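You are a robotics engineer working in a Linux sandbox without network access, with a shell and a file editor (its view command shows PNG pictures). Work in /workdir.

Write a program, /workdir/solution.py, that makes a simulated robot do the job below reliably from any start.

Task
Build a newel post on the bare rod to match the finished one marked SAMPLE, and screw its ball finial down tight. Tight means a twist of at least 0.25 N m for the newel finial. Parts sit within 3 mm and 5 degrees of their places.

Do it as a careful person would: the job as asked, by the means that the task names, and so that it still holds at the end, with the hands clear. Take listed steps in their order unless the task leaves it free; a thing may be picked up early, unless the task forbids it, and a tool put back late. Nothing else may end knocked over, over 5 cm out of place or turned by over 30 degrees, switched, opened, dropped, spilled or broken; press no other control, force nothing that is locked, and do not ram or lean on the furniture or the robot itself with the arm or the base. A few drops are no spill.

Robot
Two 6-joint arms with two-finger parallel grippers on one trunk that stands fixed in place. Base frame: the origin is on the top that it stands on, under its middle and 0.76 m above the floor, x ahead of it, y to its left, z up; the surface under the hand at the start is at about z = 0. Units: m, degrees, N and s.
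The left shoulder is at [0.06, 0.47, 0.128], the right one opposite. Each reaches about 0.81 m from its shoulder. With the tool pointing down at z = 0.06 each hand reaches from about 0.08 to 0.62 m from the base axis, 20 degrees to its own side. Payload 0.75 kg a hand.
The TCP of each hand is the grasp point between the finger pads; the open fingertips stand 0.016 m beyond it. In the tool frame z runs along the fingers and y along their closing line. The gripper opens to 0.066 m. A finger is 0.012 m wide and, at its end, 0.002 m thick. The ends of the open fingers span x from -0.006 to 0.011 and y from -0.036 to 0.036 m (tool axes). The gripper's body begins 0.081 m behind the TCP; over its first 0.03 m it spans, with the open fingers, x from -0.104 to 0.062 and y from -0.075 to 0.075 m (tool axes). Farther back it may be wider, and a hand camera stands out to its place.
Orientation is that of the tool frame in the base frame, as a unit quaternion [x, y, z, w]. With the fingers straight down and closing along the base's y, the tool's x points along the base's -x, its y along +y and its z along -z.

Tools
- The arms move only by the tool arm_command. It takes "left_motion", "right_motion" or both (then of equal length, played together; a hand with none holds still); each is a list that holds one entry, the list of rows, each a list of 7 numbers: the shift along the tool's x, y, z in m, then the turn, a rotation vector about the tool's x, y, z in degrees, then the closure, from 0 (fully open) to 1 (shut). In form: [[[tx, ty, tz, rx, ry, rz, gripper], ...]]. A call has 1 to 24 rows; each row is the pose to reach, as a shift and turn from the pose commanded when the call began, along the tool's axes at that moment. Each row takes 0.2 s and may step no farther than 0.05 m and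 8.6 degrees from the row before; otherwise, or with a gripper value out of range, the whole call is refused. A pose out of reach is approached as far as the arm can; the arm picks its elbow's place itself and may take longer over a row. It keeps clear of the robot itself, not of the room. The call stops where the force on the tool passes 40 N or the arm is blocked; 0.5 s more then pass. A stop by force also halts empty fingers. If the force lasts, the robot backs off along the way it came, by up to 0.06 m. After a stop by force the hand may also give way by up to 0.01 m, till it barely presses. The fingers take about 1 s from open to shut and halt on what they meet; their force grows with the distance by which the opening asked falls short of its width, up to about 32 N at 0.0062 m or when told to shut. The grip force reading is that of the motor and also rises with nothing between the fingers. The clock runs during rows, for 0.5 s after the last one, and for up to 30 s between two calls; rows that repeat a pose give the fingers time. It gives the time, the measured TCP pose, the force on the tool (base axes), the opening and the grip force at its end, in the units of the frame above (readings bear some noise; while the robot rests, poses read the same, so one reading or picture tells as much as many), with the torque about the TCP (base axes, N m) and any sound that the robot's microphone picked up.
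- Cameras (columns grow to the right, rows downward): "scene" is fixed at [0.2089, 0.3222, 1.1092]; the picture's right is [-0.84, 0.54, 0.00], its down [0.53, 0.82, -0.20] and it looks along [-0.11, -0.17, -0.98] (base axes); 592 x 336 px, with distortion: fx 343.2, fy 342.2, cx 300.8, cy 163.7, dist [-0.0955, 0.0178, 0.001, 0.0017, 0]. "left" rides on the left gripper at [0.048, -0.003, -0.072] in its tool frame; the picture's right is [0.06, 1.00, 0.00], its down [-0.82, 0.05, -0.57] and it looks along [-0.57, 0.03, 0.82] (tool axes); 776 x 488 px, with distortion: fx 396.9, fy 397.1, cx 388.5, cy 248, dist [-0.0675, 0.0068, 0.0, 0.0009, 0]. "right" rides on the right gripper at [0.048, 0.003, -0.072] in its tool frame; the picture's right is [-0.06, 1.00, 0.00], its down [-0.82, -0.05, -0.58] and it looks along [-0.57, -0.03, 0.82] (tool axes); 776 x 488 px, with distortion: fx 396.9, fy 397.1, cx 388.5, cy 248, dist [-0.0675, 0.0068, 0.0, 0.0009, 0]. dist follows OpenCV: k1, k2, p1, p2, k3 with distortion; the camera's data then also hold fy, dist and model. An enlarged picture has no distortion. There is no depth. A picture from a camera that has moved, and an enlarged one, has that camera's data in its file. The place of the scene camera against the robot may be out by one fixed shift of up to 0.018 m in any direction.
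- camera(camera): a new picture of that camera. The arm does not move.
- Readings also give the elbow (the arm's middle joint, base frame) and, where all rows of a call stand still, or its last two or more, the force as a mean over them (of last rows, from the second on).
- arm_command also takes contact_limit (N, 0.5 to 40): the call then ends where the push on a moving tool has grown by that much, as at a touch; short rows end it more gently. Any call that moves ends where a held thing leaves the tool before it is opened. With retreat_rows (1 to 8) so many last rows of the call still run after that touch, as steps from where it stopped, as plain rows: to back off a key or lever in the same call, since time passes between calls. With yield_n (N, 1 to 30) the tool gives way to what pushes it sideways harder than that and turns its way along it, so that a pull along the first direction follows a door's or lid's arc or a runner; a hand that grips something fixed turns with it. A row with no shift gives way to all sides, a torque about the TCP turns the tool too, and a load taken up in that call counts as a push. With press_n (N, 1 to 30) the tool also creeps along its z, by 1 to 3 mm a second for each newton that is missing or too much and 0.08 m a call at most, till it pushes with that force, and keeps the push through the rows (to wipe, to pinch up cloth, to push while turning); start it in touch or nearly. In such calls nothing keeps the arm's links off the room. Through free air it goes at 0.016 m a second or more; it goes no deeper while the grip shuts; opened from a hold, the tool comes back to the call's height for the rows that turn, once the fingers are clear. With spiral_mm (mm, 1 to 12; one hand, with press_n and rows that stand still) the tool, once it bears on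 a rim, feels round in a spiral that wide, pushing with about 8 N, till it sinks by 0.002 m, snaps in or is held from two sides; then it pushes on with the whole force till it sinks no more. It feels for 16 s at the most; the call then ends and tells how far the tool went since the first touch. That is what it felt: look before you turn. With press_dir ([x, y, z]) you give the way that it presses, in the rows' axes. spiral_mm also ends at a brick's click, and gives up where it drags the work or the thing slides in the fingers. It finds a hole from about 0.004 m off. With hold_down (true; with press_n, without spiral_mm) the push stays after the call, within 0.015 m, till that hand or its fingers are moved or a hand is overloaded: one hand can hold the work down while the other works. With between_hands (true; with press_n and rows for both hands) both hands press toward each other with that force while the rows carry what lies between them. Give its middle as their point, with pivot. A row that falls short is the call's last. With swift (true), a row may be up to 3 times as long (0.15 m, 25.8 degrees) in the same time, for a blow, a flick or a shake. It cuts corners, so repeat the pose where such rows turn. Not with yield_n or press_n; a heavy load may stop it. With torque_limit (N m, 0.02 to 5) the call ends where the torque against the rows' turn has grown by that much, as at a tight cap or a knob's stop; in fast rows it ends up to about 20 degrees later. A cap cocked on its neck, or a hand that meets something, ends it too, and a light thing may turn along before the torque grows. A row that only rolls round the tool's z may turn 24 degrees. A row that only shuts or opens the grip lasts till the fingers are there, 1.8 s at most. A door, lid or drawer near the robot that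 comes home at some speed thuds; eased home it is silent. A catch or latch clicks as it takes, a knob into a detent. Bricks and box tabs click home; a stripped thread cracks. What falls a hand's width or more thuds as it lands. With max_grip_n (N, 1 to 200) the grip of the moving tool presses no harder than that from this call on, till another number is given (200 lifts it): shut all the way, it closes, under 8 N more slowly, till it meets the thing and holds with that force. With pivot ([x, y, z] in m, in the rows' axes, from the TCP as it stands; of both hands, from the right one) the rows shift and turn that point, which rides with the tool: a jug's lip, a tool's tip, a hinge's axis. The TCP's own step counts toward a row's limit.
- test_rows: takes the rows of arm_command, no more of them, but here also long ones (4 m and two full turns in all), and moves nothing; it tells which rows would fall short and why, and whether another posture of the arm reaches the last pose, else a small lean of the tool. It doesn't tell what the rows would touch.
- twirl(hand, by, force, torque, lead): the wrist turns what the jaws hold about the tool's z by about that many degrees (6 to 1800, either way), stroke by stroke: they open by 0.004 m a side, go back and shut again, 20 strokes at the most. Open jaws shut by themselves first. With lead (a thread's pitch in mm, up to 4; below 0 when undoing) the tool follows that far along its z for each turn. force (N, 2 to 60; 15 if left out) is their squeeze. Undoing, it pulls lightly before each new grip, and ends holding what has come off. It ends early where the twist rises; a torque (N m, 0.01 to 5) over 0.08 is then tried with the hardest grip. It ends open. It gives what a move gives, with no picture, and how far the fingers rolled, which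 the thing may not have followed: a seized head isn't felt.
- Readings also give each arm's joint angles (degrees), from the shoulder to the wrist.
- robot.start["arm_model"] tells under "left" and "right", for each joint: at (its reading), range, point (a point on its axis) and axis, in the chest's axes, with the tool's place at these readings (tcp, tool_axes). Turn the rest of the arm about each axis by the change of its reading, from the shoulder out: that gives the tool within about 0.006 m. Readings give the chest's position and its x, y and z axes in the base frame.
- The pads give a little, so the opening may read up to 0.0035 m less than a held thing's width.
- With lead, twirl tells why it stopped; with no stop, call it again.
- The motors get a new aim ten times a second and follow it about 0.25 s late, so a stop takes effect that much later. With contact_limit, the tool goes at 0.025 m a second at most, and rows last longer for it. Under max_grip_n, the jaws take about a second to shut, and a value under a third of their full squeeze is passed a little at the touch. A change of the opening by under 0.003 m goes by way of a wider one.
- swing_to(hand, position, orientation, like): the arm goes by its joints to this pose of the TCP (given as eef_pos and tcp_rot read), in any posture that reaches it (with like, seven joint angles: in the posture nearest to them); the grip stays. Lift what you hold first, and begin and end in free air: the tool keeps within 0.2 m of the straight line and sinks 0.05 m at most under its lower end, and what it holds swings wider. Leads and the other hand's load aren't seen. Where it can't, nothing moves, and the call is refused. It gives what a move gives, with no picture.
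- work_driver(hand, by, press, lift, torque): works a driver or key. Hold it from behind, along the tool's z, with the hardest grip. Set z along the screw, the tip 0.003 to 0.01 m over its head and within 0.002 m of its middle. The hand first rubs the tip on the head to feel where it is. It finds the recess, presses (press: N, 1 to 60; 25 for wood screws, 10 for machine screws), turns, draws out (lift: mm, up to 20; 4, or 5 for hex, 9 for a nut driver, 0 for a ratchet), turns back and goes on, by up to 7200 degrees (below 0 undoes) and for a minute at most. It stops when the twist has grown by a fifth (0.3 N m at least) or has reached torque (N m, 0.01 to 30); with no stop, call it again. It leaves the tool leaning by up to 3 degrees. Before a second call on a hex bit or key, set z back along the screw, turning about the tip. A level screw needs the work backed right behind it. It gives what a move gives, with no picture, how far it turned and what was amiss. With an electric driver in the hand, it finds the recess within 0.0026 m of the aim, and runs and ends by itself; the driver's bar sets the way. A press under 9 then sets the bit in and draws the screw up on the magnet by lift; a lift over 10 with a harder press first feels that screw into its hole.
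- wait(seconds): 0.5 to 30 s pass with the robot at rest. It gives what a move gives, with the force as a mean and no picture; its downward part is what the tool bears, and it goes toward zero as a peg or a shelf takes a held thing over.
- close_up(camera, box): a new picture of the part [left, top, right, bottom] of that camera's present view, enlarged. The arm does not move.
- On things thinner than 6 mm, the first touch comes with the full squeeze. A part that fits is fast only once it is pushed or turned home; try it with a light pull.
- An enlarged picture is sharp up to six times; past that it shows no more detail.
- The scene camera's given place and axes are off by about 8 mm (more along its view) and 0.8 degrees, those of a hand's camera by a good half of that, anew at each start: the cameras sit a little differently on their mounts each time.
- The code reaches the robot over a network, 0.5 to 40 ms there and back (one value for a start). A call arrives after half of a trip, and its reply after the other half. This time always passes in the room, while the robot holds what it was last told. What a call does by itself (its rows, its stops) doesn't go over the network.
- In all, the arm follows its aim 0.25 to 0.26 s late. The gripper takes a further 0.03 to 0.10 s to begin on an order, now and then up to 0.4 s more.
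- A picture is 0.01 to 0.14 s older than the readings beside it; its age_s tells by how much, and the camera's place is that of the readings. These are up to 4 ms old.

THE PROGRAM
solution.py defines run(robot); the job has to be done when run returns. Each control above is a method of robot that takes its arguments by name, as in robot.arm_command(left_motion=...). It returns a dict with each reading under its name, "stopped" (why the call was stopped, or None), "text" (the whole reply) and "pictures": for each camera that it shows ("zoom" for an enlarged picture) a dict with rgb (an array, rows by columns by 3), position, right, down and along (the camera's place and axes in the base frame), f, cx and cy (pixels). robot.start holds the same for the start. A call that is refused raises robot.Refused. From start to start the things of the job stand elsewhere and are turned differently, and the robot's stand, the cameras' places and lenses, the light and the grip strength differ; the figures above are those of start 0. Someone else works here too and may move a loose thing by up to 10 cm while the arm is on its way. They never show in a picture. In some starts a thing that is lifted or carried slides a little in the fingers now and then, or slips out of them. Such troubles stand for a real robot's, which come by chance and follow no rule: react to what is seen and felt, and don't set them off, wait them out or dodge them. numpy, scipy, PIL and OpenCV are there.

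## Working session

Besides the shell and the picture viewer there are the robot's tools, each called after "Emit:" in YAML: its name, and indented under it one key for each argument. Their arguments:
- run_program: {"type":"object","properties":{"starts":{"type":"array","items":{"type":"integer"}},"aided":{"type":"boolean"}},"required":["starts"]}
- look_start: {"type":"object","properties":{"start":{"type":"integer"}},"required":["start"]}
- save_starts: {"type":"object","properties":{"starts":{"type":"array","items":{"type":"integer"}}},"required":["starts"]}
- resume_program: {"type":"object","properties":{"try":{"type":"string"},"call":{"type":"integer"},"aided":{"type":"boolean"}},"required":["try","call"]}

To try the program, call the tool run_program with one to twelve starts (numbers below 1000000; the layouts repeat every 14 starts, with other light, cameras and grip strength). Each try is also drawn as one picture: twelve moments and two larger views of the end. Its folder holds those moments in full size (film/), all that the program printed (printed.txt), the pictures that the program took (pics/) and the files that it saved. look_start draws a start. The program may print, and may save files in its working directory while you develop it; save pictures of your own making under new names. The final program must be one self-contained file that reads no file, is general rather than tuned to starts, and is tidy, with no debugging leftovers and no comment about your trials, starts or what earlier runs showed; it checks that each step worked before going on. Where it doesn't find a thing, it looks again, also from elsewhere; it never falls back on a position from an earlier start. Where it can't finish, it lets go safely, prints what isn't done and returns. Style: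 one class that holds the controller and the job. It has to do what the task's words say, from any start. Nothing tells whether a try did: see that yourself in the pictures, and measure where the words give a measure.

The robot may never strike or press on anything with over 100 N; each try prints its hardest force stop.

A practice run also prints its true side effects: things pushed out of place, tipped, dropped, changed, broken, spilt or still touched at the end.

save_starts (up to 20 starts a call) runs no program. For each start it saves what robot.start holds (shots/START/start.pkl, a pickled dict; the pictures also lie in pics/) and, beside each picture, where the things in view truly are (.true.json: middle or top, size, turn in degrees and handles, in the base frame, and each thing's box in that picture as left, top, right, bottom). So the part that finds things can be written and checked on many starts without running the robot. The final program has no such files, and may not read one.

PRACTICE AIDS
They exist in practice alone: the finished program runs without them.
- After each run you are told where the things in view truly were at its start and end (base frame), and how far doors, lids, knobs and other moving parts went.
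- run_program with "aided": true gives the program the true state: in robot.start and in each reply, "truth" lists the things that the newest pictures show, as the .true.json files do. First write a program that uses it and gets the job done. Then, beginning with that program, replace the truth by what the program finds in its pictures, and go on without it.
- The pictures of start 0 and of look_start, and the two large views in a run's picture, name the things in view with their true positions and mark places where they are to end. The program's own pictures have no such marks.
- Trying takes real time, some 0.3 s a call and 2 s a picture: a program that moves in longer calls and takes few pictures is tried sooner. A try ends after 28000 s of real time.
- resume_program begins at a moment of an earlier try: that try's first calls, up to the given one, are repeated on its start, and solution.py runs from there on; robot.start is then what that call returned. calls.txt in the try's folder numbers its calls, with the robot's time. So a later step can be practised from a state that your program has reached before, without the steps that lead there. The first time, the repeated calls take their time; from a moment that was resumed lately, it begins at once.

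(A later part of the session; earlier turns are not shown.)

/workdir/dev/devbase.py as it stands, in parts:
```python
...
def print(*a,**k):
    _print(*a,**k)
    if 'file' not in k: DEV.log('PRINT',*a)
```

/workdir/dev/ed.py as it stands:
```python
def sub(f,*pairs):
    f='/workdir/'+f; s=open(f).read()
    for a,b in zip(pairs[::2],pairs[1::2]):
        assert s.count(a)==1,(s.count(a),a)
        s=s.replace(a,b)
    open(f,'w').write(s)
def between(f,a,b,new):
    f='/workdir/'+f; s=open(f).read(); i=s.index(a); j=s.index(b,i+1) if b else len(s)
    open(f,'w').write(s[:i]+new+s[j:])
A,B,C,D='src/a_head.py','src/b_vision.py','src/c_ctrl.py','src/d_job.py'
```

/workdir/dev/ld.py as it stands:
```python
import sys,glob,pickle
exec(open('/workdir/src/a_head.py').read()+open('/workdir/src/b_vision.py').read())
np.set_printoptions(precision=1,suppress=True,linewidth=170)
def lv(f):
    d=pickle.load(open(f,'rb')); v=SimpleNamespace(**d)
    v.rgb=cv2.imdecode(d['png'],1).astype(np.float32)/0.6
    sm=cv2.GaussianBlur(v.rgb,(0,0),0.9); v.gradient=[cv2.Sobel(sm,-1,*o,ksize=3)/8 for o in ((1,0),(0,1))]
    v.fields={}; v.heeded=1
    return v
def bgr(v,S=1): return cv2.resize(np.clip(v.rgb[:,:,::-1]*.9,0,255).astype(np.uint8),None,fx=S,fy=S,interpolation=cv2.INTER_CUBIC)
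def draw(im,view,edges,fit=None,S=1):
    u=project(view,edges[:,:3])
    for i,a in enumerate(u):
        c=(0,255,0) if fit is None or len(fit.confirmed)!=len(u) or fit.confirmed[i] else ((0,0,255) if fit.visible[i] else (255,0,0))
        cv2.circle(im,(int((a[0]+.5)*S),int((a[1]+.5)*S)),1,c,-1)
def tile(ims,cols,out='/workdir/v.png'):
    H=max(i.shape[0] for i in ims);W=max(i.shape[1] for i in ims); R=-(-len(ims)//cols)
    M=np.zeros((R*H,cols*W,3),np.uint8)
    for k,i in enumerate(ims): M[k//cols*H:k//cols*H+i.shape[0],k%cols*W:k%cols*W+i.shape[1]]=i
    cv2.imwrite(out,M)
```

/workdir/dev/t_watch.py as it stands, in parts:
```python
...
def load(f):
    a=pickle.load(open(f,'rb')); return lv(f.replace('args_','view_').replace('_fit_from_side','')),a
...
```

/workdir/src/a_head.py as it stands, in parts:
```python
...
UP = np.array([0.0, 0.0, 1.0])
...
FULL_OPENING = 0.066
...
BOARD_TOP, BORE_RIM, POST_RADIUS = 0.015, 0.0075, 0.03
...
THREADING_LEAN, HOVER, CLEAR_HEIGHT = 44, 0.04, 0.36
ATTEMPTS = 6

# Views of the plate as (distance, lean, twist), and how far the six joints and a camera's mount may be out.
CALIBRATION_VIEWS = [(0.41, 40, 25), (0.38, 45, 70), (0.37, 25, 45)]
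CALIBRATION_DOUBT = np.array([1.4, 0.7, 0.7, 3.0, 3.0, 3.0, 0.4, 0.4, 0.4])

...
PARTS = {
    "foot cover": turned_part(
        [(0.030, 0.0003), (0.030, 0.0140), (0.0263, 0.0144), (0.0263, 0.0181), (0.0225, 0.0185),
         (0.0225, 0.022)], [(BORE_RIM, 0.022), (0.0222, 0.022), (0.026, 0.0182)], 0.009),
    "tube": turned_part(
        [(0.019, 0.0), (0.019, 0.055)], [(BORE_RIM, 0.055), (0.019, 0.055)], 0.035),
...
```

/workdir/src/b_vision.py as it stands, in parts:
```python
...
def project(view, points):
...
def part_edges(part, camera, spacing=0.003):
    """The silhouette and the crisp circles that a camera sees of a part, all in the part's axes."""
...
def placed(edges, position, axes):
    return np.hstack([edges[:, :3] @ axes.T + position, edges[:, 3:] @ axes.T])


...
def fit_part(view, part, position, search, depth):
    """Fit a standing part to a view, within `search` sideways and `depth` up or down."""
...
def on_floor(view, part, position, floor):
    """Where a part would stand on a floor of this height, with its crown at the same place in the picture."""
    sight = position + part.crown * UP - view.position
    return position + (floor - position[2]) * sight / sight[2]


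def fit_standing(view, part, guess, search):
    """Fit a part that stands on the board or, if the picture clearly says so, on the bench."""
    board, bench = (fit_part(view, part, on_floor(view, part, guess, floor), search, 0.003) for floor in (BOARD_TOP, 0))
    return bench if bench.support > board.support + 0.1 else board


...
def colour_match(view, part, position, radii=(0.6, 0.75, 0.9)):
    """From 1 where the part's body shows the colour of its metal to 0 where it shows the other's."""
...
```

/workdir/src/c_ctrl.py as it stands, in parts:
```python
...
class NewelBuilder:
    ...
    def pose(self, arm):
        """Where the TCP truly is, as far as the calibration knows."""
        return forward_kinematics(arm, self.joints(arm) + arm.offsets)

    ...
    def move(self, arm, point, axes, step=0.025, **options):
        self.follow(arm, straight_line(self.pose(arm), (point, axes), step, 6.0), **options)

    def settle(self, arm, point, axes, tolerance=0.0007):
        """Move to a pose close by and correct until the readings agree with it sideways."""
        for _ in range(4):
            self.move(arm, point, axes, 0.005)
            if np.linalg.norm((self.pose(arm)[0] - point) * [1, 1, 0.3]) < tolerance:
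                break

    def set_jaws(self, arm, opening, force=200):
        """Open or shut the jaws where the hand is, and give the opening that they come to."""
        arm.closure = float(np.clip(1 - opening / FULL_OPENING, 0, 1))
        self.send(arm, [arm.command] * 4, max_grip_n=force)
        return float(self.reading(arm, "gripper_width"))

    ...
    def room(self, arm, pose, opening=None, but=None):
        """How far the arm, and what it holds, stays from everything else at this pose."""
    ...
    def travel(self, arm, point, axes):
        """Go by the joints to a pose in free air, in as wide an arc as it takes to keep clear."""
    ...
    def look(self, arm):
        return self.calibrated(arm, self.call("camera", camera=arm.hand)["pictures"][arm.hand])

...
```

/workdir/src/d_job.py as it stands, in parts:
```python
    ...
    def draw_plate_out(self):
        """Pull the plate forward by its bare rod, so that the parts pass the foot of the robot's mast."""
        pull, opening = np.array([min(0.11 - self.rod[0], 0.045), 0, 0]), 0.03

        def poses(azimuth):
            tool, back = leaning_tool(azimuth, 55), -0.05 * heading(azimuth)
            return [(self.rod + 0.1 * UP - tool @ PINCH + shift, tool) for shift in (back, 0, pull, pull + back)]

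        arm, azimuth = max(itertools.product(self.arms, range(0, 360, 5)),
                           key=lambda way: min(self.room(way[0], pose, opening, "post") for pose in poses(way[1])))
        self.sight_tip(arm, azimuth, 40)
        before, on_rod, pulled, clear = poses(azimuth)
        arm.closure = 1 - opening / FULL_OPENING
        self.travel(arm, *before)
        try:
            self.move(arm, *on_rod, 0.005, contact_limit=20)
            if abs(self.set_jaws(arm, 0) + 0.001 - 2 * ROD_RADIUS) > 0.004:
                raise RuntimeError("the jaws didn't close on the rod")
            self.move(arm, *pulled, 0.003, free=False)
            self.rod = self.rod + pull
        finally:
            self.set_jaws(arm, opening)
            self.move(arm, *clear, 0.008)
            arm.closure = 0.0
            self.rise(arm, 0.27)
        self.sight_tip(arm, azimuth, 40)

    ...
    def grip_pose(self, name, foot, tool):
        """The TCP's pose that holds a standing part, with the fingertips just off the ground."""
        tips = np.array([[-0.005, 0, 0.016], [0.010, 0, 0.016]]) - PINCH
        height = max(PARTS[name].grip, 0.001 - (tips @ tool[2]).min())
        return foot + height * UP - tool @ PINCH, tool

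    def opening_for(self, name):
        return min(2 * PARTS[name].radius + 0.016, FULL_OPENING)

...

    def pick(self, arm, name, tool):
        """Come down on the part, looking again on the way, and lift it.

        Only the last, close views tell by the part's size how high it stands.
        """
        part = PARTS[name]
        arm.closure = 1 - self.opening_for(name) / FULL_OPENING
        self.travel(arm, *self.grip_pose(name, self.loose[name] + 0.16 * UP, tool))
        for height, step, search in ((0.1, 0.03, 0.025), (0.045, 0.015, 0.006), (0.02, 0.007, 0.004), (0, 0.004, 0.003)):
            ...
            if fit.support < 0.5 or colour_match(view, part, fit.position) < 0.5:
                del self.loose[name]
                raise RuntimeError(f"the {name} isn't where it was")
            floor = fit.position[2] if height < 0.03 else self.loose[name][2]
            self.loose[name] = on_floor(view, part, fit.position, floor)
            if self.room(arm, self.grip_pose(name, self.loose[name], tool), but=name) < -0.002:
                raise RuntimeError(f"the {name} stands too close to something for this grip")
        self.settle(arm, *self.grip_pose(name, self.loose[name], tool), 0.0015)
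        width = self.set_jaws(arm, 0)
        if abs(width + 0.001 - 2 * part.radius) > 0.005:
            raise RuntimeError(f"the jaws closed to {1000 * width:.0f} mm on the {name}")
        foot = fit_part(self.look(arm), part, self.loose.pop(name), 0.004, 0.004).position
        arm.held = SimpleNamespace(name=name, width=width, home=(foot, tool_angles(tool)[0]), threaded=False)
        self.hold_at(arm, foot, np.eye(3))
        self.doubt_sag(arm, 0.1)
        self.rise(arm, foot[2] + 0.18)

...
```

```bash
cd /workdir && for s in 110 0 201; do echo "## $s"; grep -E "draw_plate_out|MOVED foot plate" runs/031_start$s/dev.log | cut -c1-170; done; grep -B6 -A3 "no clear way" runs/031_start201/dev.log | cut -c1-200
```

```text
## 110
## 0
## 201
10 MOVED foot plate [0.156, -0.011, 0.118] -> [0.067, -0.006, 0.118] tilt 0 yaw -91.0
45 draw_plate_out>sight_tip>travel l t 115.5 p [ 94.7  -7.2 274. ] az -175 lean 40.1 F [-6.7, 19.0, -10.3] Mz 0.24 w 66.0 0.1  
47 draw_plate_out>travel l t 118.7 p [120.7 -11.7 102.1] az 176 lean 55.1 F [-0.3, 0.0, 2.1] Mz 0.02 w 29.9 0.1  
48 draw_plate_out l t 120.2 p [115.9  -9.7  96.9] az 176 lean 55.4 F [-3.5, 6.4, -1.0] Mz 0.19 w 29.9 0.1 {'contact_limit': 20} stopped in row 3 (left hand): the force on
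49 draw_plate_out>set_jaws l t 121.5 p [116.1  -9.8  97. ] az 176 lean 55.4 F [-4.1, 5.9, -0.2] Mz 0.14 w 29.9 0.1 {'max_grip_n': 200} 
50 draw_plate_out l t 123.4 p [164.5 -14.3 112.6] az 175 lean 55.3 F [-12.0, 19.7, -1.2] Mz 0.19 w 29.9 0.0  
51 draw_plate_out>rise l t 125.0 p [166.4 -14.5 211.5] az 175 lean 55.5 F [-12.0, 21.0, -5.6] Mz 0.23 w 65.9 0.0  
85 draw_plate_out>sight_tip>travel l t 196.1 p [136.3 106.5 233.2] az 142 lean 20.8 F [-6.3, 12.1, -7.4] Mz 0.1 w 65.9 0.0  
86 draw_plate_out>sight_tip>travel l t 198.7 p [ 95.2  -4.7 279.6] az -175 lean 40.2 F [-6.9, 20.0, -9.6] Mz 0.18 w 65.9 0.0  
88 draw_plate_out>travel l t 201.5 p [120.3 -15.8 106.2] az 175 lean 55.3 F [2.2, -4.4, 3.6] Mz -0.26 w 30.0 0.1  
89 draw_plate_out l t 204.7 p [69.7 -7.3 97.9] az 175 lean 55.3 F [7.5, -17.4, -2.4] Mz -0.27 w 30.0 0.1 {'contact_limit': 20} 
90 draw_plate_out>set_jaws l t 206.4 p [69.  -7.5 98.1] az 175 lean 55.3 F [5.5, -15.1, -1.0] Mz -0.2 w 9.4 33.0 {'max_grip_n': 200} 
91 MOVED foot plate [0.067, -0.005, 0.118] -> [0.107, -0.006, 0.118] tilt 0 yaw -90.0
91 draw_plate_out l t 210.1 p [109.   -8.4  98.1] az 174 lean 55.1 F [-12.6, 19.0, -1.2] Mz 0.36 w 9.5 32.8  
92 draw_plate_out>set_jaws l t 211.8 p [114.3  -7.8  98.3] az 175 lean 55.1 F [-2.8, 6.4, -0.7] Mz -0.03 w 29.5 0.0 {'max_grip_n': 200} 
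93 draw_plate_out l t 213.8 p [163.9 -13.7 104.4] az 175 lean 54.9 F [-11.3, 19.9, -1.0] Mz 0.21 w 29.5 0.0  
94 draw_plate_out>rise l t 215.5 p [165.5 -15.2 199.1] az 175 lean 54.9 F [-8.0, 13.6, -2.9] Mz 0.18 w 65.9 0.1  
95 draw_plate_out>sight_tip>travel l t 217.2 p [137.3  -4.7 273.9] az -175 lean 40.5 F [12.0, -22.9, 10.4] Mz -0.25 w 65.9 0.1  
72 pick l t 171.4 p [ 72.7 120.   32.3] az -10 lean 35.3 F [-1.4, -1.7, 8.1] Mz 0.19 w 66.0 0.1 {'contact_limit': 20} 
73 fit_standing [ 78.1 120.3  16.9] 0.71 col 1.0
74 pick>settle l t 172.7 p [ 72.6 121.8  32.6] az -10 lean 35.3 F [0.1, -7.0, -4.4] Mz -0.12 w 65.9 0.1  
75 pick>settle l t 173.4 p [ 71.7 122.2  32.8] az -10 lean 35.0 F [-2.5, -7.3, -3.6] Mz 0.13 w 65.9 0.2  
76 pick>set_jaws l t 174.9 p [ 70.3 122.4  33. ] az -10 lean 34.8 F [-1.6, -6.2, 0.2] Mz 0.03 w 58.1 32.6 {'max_grip_n': 200} 
78 pick>rise l t 177.7 p [ 67.9 122.  196.2] az -10 lean 34.2 F [1.7, -0.3, -7.8] Mz -0.18 w 58.0 32.4  
78 PRINT Setback: the left arm has no clear way to [ 0.1 -0.   0.3].
79 free_hand>rise l t 179.4 p [ 67.6 122.  197.4] az -10 lean 34.2 F [-0.3, -0.3, -6.8] Mz -0.21 w 58.0 32.4  
80 free_hand>travel l t 180.5 p [ 69.6 123.8 192.2] az -10 lean 34.8 F [-1.5, -2.0, 5.4] Mz 0.17 w 58.0 32.5  
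81 free_hand l t 183.0 p [ 71.6 122.1  51.8] az -10 lean 34.9 F [-1.3, -1.9, 4.1] Mz 0.14 w 58.0 32.7  
```

```bash
cd /workdir && cat > /tmp/a.py <<'E'
exec(open('/workdir/dev/ld.py').read())
ims=[]
for r,n in (('031_start109',274),('031_start207',334),('031_start110',44)):
    v=lv(glob.glob('/workdir/runs/%s/view_%03d*'%(r,n))[0])
    part,guess,search=pickle.load(open(glob.glob('/workdir/runs/%s/args_%03d*'%(r,n))[0],'rb'))
    for floor in (BOARD_TOP,0):
        fit=fit_part(v,part,on_floor(v,part,guess,floor),search,.003); print(floor,fit.position*1000,'%.2f'%fit.support,v.position*1000)
        S=2.6 if part.radius<.025 else 1.9
        im=bgr(v,S); draw(im,v,placed(part_edges(part,(v.position-fit.position)@fit.axes),fit.position,fit.axes),fit,S)
        c=(project(v,fit.position+.01*UP)*S).astype(int); ims.append(im[max(c[1]-250,0):c[1]+250,c[0]-250:c[0]+250])
tile(ims[::2]+ims[1::2],3)
E
python3 /tmp/a.py
```

```text
0.015 [ 30.9 156.8  11.3] 0.68 [ 41.2 165.  139.3]
0 [ 28.3 155.6   0.9] 0.78 [ 41.2 165.  139.3]
0.015 [ 29.3 155.6  11.3] 0.66 [ 40.7 168.7 141. ]
0 [ 27.5 154.3   1.2] 0.79 [ 40.7 168.7 141. ]
0.015 [ 90.9 123.9  11.7] 0.49 [ 75.4 115.  135.3]
0 [ 93.5 126.2   3. ] 0.61 [ 75.4 115.  135.3]
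```

View /workdir/v.png

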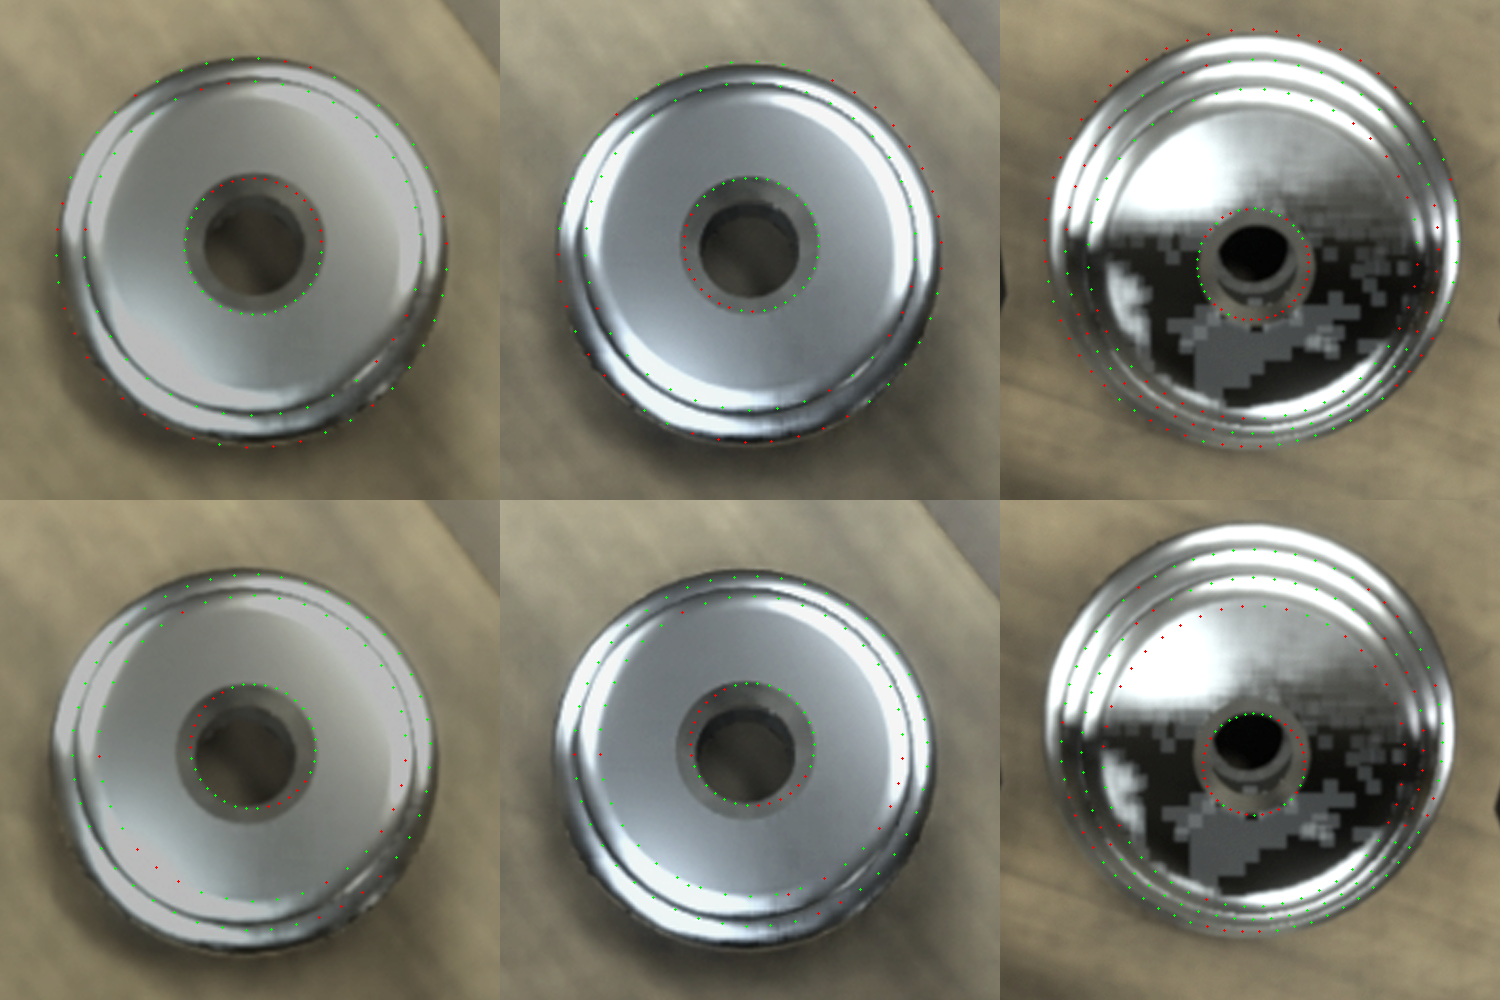

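```bash
cd /workdir && python3 - <<'E'
exec(open('/workdir/dev/ed.py').read())
between(D,'    def pick(self','        width = self.set_jaws(arm, 0)','''    def approach(self, arm, name, tool):
        """Come down on a part with open jaws, looking again on the way.

        Only the closest views tell by the part's size whether it stands on the board or on the bench.
        """
        part = PARTS[name]
        arm.closure = 1 - self.opening_for(name) / FULL_OPENING
        self.travel(arm, *self.grip_pose(name, self.loose[name] + 0.16 * UP, tool))
        for height, step, search in APPROACH:
            place = self.loose[name]
            point, _ = self.grip_pose(name, place + height * UP, tool)
            self.move(arm, point, tool, step, **({"contact_limit": 20} if height < 0.1 else {}))
            if self.pose(arm)[0][2] > point[2] + 0.005 + 0.1 * height:
                raise RuntimeError(f"the hand met something on its way down to the {name}")
            view = self.look(arm)
            fit = fit_standing(view, part, place, search)
            if fit.support < 0.45 or colour_match(view, part, fit.position) < 0.5:
                del self.loose[name]
                raise RuntimeError(f"the {name} isn't where it was")
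            close = place[2] + height < BOARD_TOP + 0.01
            self.loose[name] = fit.position if close else on_floor(view, part, fit.position, place[2])
            grip = self.grip_pose(name, self.loose[name], tool)
            if self.room(arm, grip, but=name) < -0.002:
                raise RuntimeError(f"the {name} stands too close to something for this grip")
            if height == 0 and np.linalg.norm(grip[0] - point) < 0.007:
                break
        self.settle(arm, *grip, 0.0015)

    def pick(self, arm, name, tool):
        """Take hold of a part and lift it."""
        part = PARTS[name]
        self.approach(arm, name, tool)
''')
sub(D,'self.move(arm, *on_rod, 0.005, contact_limit=20)','self.move(arm, *on_rod, 0.005)')
sub(A,'''ATTEMPTS = 6
''','''ATTEMPTS = 6

# The stages of coming down on a part: the height over it, the length of a row, and how far round it is sought.
APPROACH = [(0.1, 0.03, 0.025), (0.045, 0.015, 0.006), (0.02, 0.007, 0.004), (0, 0.004, 0.003), (0, 0.004, 0.003)]
''')
E
for s in 204 208 202; do echo "## $s"; grep -E -B9 -A2 "PRINT Setback: the (finial|right)" runs/031_start$s/dev.log | cut -c1-200; done; for s in 110 202 204 208; do grep -B3 "where it was" runs/031_start$s/dev.log | grep -E "MOVED|fit_standing" | cut -c1-150; done
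```

```text
## 204
458 MOVED neck ring [0.137, -0.036, 0.217] -> [0.138, -0.039, 0.217] tilt 0 yaw -96.0
458 MOVED finial [0.137, -0.036, 0.255] -> [0.137, -0.039, 0.255] tilt 0 yaw -170.0
458 tighten>tighten>run_down>sweep r t 673.0 p [136.4 -30.3 270.9] az -64 lean -0.3 F [-2.6, -13.5, -7.5] Mz -0.16 w 46.6 8.0 {'swift': True, 'torque_limit': 0.15} stopped in row 3 (right hand): the t
459 tighten>tighten>run_down>sweep r t 674.3 p [134.8 -31.9 271.1] az -39 lean -0.6 F [-0.6, -11.4, -7.6] Mz -0.12 w 46.3 8.2 {'swift': False} 
460 tighten>tighten>run_down>set_jaws r t 675.8 p [133.5 -31.8 271. ] az -38 lean -0.8 F [1.4, 9.3, 6.3] Mz -0.05 w 60.4 0.1 {'max_grip_n': 200} 
461 tighten>tighten>run_down>regrip>sweep r t 676.5 p [133.7 -31.2 276.4] az -38 lean -1.1 F [-0.4, -13.4, -10.1] Mz 0.02 w 60.4 0.1 {'swift': True} 
463 tighten>tighten>set_jaws r t 678.4 p [133.7 -31.1 276.8] az -38 lean -1.1 F [-0.5, -3.5, -1.8] Mz 0.05 w 65.6 0.1 {'max_grip_n': 200} 
464 tighten>tighten>sweep r t 680.1 p [133.9 -30.6 274.2] az -169 lean -0.2 F [1.3, 3.9, 3.9] Mz -0.02 w 65.6 0.1 {'swift': True} 
465 tighten>tighten r t 682.2 p [121.2 -36.1 335.5] az -170 lean -10.0 F [0.5, -19.9, -15.9] Mz 0.11 w 65.6 0.0  
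465 PRINT Setback: the finial isn't to be seen between the fingers.
466 rise l t 684.1 p [272.2 143.4 361.7] az 50 lean -34.4 F [-11.4, 7.1, -11.9] Mz 0.14 w 63.5 0.2  
467 is_fitted>watch_post>travel r t 689.5 p [ 250.  -172.4  291.3] az -70 lean -23.4 F [10.0, 9.7, 7.4] Mz 0.07 w 65.6 0.0  
## 208
370 tighten>tighten>watch_post>travel l t 521.6 p [256.6 115.  250.6] az 84 lean -31.7 F [10.5, -11.2, 3.6] Mz -0.07 w 63.6 0.1  
371 tighten>tighten>watch_post>travel l t 523.6 p [269.8 149.8 228.3] az 50 lean -34.3 F [9.9, -8.3, 3.6] Mz -0.16 w 63.6 0.1  
372 fit_post [140.  -19.7   4.9] tip [138.8 -21.3 241.9] yaw 87.7 0.89 rod 0.69 plate 0.97
373 tighten>tighten>watch_post>travel r t 525.2 p [ 273.8 -188.6  222.2] az -50 lean -34.0 F [10.8, 7.7, 3.6] Mz 0.21 w 65.9 0.1  
374 fit_post [139.2 -19.9   2.1] tip [135.7 -16.1 239. ] yaw 87.7 0.89 rod 0.73 plate 0.95
374 STROKES right 0 320 90 (200, -10)
375 fit_tip [ 0.5 -0.3 -2.3] 0.69
375 fit_from_side [-0.4  0.1  3.3] [ 0.7 -0.4  0. ] 0.45 col 1.0
375 HEIGHT finial None
375 PRINT Setback: the finial isn't to be seen on the rod.
376 rise r t 529.4 p [ 272.8 -189.2  359.7] az -49 lean -34.2 F [-9.7, -5.2, -8.8] Mz -0.16 w 65.9 0.1  
377 is_fitted>watch_post>travel l t 530.5 p [270.3 146.9 228.1] az 50 lean -34.1 F [-9.1, 7.9, -6.0] Mz 0.15 w 63.6 0.0  
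## 202
518 MOVED tube [0.15, -0.029, 0.065] -> [0.151, -0.024, 0.059] tilt 0 yaw -97.0
518 MOVED collar [0.15, -0.032, 0.1] -> [0.151, -0.024, 0.095] tilt 0 yaw 119.0
518 MOVED urn [0.148, -0.034, 0.138] -> [0.15, -0.024, 0.133] tilt 0 yaw -102.0
518 MOVED bead [0.148, -0.039, 0.191] -> [0.15, -0.024, 0.186] tilt 0 yaw -84.0
518 MOVED neck ring [0.147, -0.041, 0.222] -> [0.15, -0.024, 0.217] tilt 0 yaw -92.0
518 MOVED finial [0.147, -0.044, 0.259] -> [0.15, -0.024, 0.255] tilt 0 yaw -145.0
518 tighten>tighten>set_jaws r t 772.7 p [137.3 -17.9 270.8] az 104 lean 1.5 F [-2.2, -8.6, -5.3] Mz 0.03 w 65.3 0.0 {'max_grip_n': 200} 
519 tighten>tighten>sweep r t 774.3 p [148.3 -22.8 274.5] az -160 lean 1.1 F [-1.3, -2.0, 1.1] Mz -0.06 w 65.3 0.0 {'swift': True} 
520 tighten>tighten r t 776.2 p [133.9 -23.4 328.5] az -159 lean -9.9 F [-2.1, -19.5, -13.3] Mz 0.07 w 65.3 0.0  
520 PRINT Setback: the right arm was stopped: stopped in row 14 (right hand): the held thing left the tool; the commanded pose is now the measured one.
521 rise l t 778.1 p [281.7 154.5 361.4] az 49 lean -33.8 F [-11.6, 7.6, -12.1] Mz 0.14 w 65.7 0.0  
522 is_fitted>watch_post>travel r t 783.5 p [ 262.6 -171.5  274.6] az -63 lean -26.5 F [9.4, 7.5, 5.9] Mz 0.13 w 65.3 0.1  
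109 MOVED tube [0.152, 0.286, 0.043] -> [0.086, 0.295, 0.043] tilt 0 yaw -88.0
110 fit_standing [160.3 286.6  12.1] 0.33 col 1.0
211 MOVED urn [0.155, 0.197, 0.045] -> [0.15, 0.28, 0.045] tilt 0 yaw -92.0
212 fit_standing [149.4 205.8  16.8] 0.29 col 1.0
196 MOVED urn [0.146, 0.195, 0.045] -> [0.122, 0.229, 0.045] tilt 0 yaw -89.0
197 fit_standing [149.1 192.7  17.9] 0.29 col 1.0
189 MOVED urn [0.155, 0.201, 0.045] -> [0.097, 0.125, 0.045] tilt 0 yaw -89.0
190 fit_standing [159.2 200.9  12.1] 0.28 col 1.0
```

```bash
cd /workdir && f(){ awk -v a=$2 -v b=$3 '$1>=a && $1<=b' runs/031_start$1/dev.log | grep -v -E "MOVED (foot cover|tube|collar|urn|bead|neck)" | sed 's/tighten>//g; s/run_down>//; s/max_grip_n/g/; s/stopped in row/STOP/' | cut -c1-175; }; echo "## 202"; f 202 497 518; echo "## 204"; f 204 440 462
```

```text
## 202
497 regrip>sweep r t 716.2 p [145.7 -20.  270.4] az -40 lean 0.1 F [3.3, 21.7, 10.2] Mz -0.05 w 59.5 0.1 {'swift': False} 
497 TWIST -0.05
498 regrip>settle r t 716.9 p [145.8 -20.1 270.7] az -40 lean -0.0 F [0.2, 6.9, -0.2] Mz 0.03 w 59.5 0.0  
499 regrip>set_jaws r t 719.3 p [145.9 -20.6 270.6] az -40 lean -0.2 F [2.6, 13.9, 4.1] Mz 0.02 w 46.7 5.7 {'g': 8} 
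500 sweep r t 726.2 p [144.9 -21.2 271.4] az 179 lean -0.2 F [2.2, 9.7, 0.8] Mz 0.02 w 45.7 9.0 {'swift': False, 'torque_limit': 0.15} 
501 sweep r t 729.8 p [145.7 -20.  271. ] az 90 lean 1.1 F [4.2, 19.1, 9.7] Mz 0.1 w 45.7 8.8 {'swift': False, 'torque_limit': 0.15} 
502 set_jaws r t 731.3 p [145.  -20.5 270.9] az 90 lean 0.8 F [1.6, 9.1, 1.8] Mz -0.06 w 59.6 0.0 {'g': 200} 
503 regrip>sweep r t 733.8 p [146.  -20.6 271.9] az -40 lean -0.3 F [-3.6, -15.9, -9.6] Mz 0.0 w 59.6 0.0 {'swift': True} 
504 BALL [145.7 -20.3 227.7] [(-142.0, 0.226), (-98.0, 0.0)]
505 regrip>sweep r t 734.9 p [146.2 -20.3 268.3] az -40 lean -0.2 F [1.7, 4.3, 7.4] Mz -0.05 w 59.6 0.1 {'swift': False} 
505 TWIST -0.05
506 regrip>settle r t 735.6 p [146.2 -20.2 268.1] az -40 lean 0.3 F [-1.8, -14.8, -8.3] Mz 0.07 w 59.6 0.1  
507 regrip>set_jaws r t 738.0 p [145.6 -20.1 268.4] az -40 lean 0.2 F [-2.3, -14.8, -2.2] Mz 0.02 w 45.7 8.5 {'g': 8} 
508 sweep r t 746.5 p [146.4 -20.5 268.1] az 179 lean 0.1 F [-0.7, -3.6, -5.0] Mz 0.06 w 45.7 9.0 {'swift': False, 'torque_limit': 0.15} 
509 sweep r t 750.0 p [145.9 -20.9 268. ] az 90 lean 0.4 F [3.1, 14.3, 4.8] Mz 0.08 w 45.7 9.2 {'swift': False, 'torque_limit': 0.15} 
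510 set_jaws r t 751.6 p [145.3 -20.7 267.2] az 90 lean 0.6 F [2.9, 18.5, 8.4] Mz 0.02 w 59.9 0.1 {'g': 200} 
511 regrip>sweep r t 754.1 p [145.9 -20.4 269.7] az -40 lean 0.1 F [2.1, 7.5, 7.7] Mz 0.03 w 59.9 0.0 {'swift': True} 
512 BALL [145.7 -20.5 226.8] [(-12.0, 0.225), (-98.0, 0.0)]
513 regrip>sweep r t 755.2 p [145.5 -20.4 267.3] az -40 lean 0.1 F [3.7, 19.3, 9.3] Mz -0.06 w 59.9 0.0 {'swift': False} 
513 TWIST -0.06
514 regrip>settle r t 755.9 p [145.6 -20.5 268.3] az -40 lean -0.3 F [-4.0, -17.1, -10.5] Mz 0.01 w 59.9 0.0  
515 regrip>set_jaws r t 758.3 p [145.7 -20.6 268.6] az -40 lean -0.2 F [1.2, 3.9, 9.1] Mz 0.06 w 45.8 8.4 {'g': 8} 
516 sweep r t 764.5 p [142.5 -21.1 268.3] az 179 lean 0.1 F [-1.3, -2.1, -2.9] Mz 0.11 w 46.6 6.2 {'swift': False, 'torque_limit': 0.15} 
517 MOVED foot plate [0.148, -0.024, 0.118] -> [0.149, -0.033, 0.124] tilt 4 yaw -99.0
517 MOVED finial [0.148, -0.024, 0.255] -> [0.147, -0.044, 0.259] tilt 4 yaw -145.0
517 sweep r t 770.8 p [139.  -17.5 270.6] az 103 lean 1.7 F [-0.2, 0.5, -2.4] Mz 0.0 w 25.6 4.3 {'swift': False, 'torque_limit': 0.15} STOP 14 (right hand): the held thing lef
518 MOVED foot plate [0.149, -0.033, 0.124] -> [0.15, -0.024, 0.118] tilt 0 yaw -99.0
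518 MOVED finial [0.147, -0.044, 0.259] -> [0.15, -0.024, 0.255] tilt 0 yaw -145.0
518 set_jaws r t 772.7 p [137.3 -17.9 270.8] az 104 lean 1.5 F [-2.2, -8.6, -5.3] Mz 0.03 w 65.3 0.0 {'g': 200} 
## 204
440 regrip>settle r t 630.7 p [134.5 -27.1 269.6] az -40 lean 0.4 F [-1.4, -17.0, -11.2] Mz 0.06 w 60.0 0.2  
441 regrip>set_jaws r t 633.1 p [134.8 -26.7 270.4] az -40 lean 0.3 F [-0.7, -4.7, 1.2] Mz 0.0 w 46.2 6.5 {'g': 8} 
442 sweep r t 641.2 p [135.8 -27.5 270. ] az 179 lean 0.1 F [1.3, 11.0, 0.6] Mz 0.1 w 45.8 6.5 {'swift': False, 'torque_limit': 0.15} 
443 sweep r t 644.7 p [135.5 -27.9 270.2] az 90 lean 0.7 F [1.3, 5.2, -3.4] Mz 0.03 w 45.8 6.5 {'swift': False, 'torque_limit': 0.15} 
444 set_jaws r t 646.2 p [135.6 -28.  270.5] az 90 lean 0.8 F [0.7, 4.7, -1.3] Mz 0.05 w 60.2 0.1 {'g': 200} 
445 regrip>sweep r t 648.8 p [135.5 -27.3 271.7] az -40 lean 0.0 F [-1.9, -17.1, -9.0] Mz 0.0 w 60.2 0.0 {'swift': True} 
446 BALL [135.1 -27.1 227.5] [(-9.0, 0.226), (-94.0, 0.0)]
447 regrip>sweep r t 649.8 p [134.7 -26.2 268.1] az -40 lean -0.2 F [1.0, 6.2, 7.6] Mz -0.06 w 60.2 0.0 {'swift': False} 
447 TWIST -0.06
448 regrip>settle r t 650.5 p [135.  -26.6 269.2] az -40 lean -0.1 F [-0.6, -1.7, -7.4] Mz 0.08 w 60.2 0.0  
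449 regrip>set_jaws r t 652.8 p [134.8 -26.9 270.2] az -40 lean 0.2 F [1.2, 10.3, 0.3] Mz 0.04 w 45.9 7.7 {'g': 8} 
450 sweep r t 658.7 p [135.7 -27.8 270. ] az 179 lean 0.2 F [3.3, 19.8, 11.1] Mz 0.17 w 45.9 7.1 {'swift': False, 'torque_limit': 0.15} 
451 MOVED foot plate [0.133, -0.03, 0.118] -> [0.137, -0.036, 0.118] tilt 0 yaw -98.0
451 MOVED finial [0.133, -0.03, 0.255] -> [0.137, -0.036, 0.255] tilt 0 yaw -176.0
451 sweep r t 663.8 p [139.  -27.9 270.2] az 91 lean 1.0 F [4.4, 6.8, 1.0] Mz 0.2 w 46.0 6.7 {'swift': False, 'torque_limit': 0.15} 
452 set_jaws r t 665.4 p [136.9 -28.9 270.4] az 90 lean 0.8 F [0.6, 0.3, -2.8] Mz 0.02 w 60.0 0.1 {'g': 200} 
453 regrip>sweep r t 667.9 p [134.7 -26.5 269.8] az -40 lean -0.1 F [-1.2, -9.0, -5.6] Mz -0.02 w 60.0 0.1 {'swift': True} 
454 BALL [133.8 -31.4 230.1] [(-175.0, 0.225), (-98.0, 0.0)]
455 regrip>sweep r t 668.9 p [133.9 -31.7 271.4] az -40 lean -0.1 F [3.5, 20.4, 9.5] Mz 0.02 w 60.0 0.1 {'swift': False} 
455 TWIST 0.02
456 regrip>settle r t 669.6 p [133.9 -31.7 272.1] az -40 lean -0.1 F [-2.2, -18.4, -10.5] Mz 0.02 w 60.0 0.1  
457 regrip>set_jaws r t 672.0 p [135.2 -30.2 271.9] az -40 lean 0.0 F [-1.1, -13.7, -3.9] Mz 0.1 w 46.7 7.3 {'g': 8} 
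458 MOVED foot plate [0.137, -0.036, 0.118] -> [0.137, -0.039, 0.118] tilt 0 yaw -99.0
458 MOVED finial [0.137, -0.036, 0.255] -> [0.137, -0.039, 0.255] tilt 0 yaw -170.0
458 sweep r t 673.0 p [136.4 -30.3 270.9] az -64 lean -0.3 F [-2.6, -13.5, -7.5] Mz -0.16 w 46.6 8.0 {'swift': True, 'torque_limit': 0.15} STOP 3 (right hand): the torque grew
459 sweep r t 674.3 p [134.8 -31.9 271.1] az -39 lean -0.6 F [-0.6, -11.4, -7.6] Mz -0.12 w 46.3 8.2 {'swift': False} 
460 set_jaws r t 675.8 p [133.5 -31.8 271. ] az -38 lean -0.8 F [1.4, 9.3, 6.3] Mz -0.05 w 60.4 0.1 {'g': 200} 
461 regrip>sweep r t 676.5 p [133.7 -31.2 276.4] az -38 lean -1.1 F [-0.4, -13.4, -10.1] Mz 0.02 w 60.4 0.1 {'swift': True} 
```

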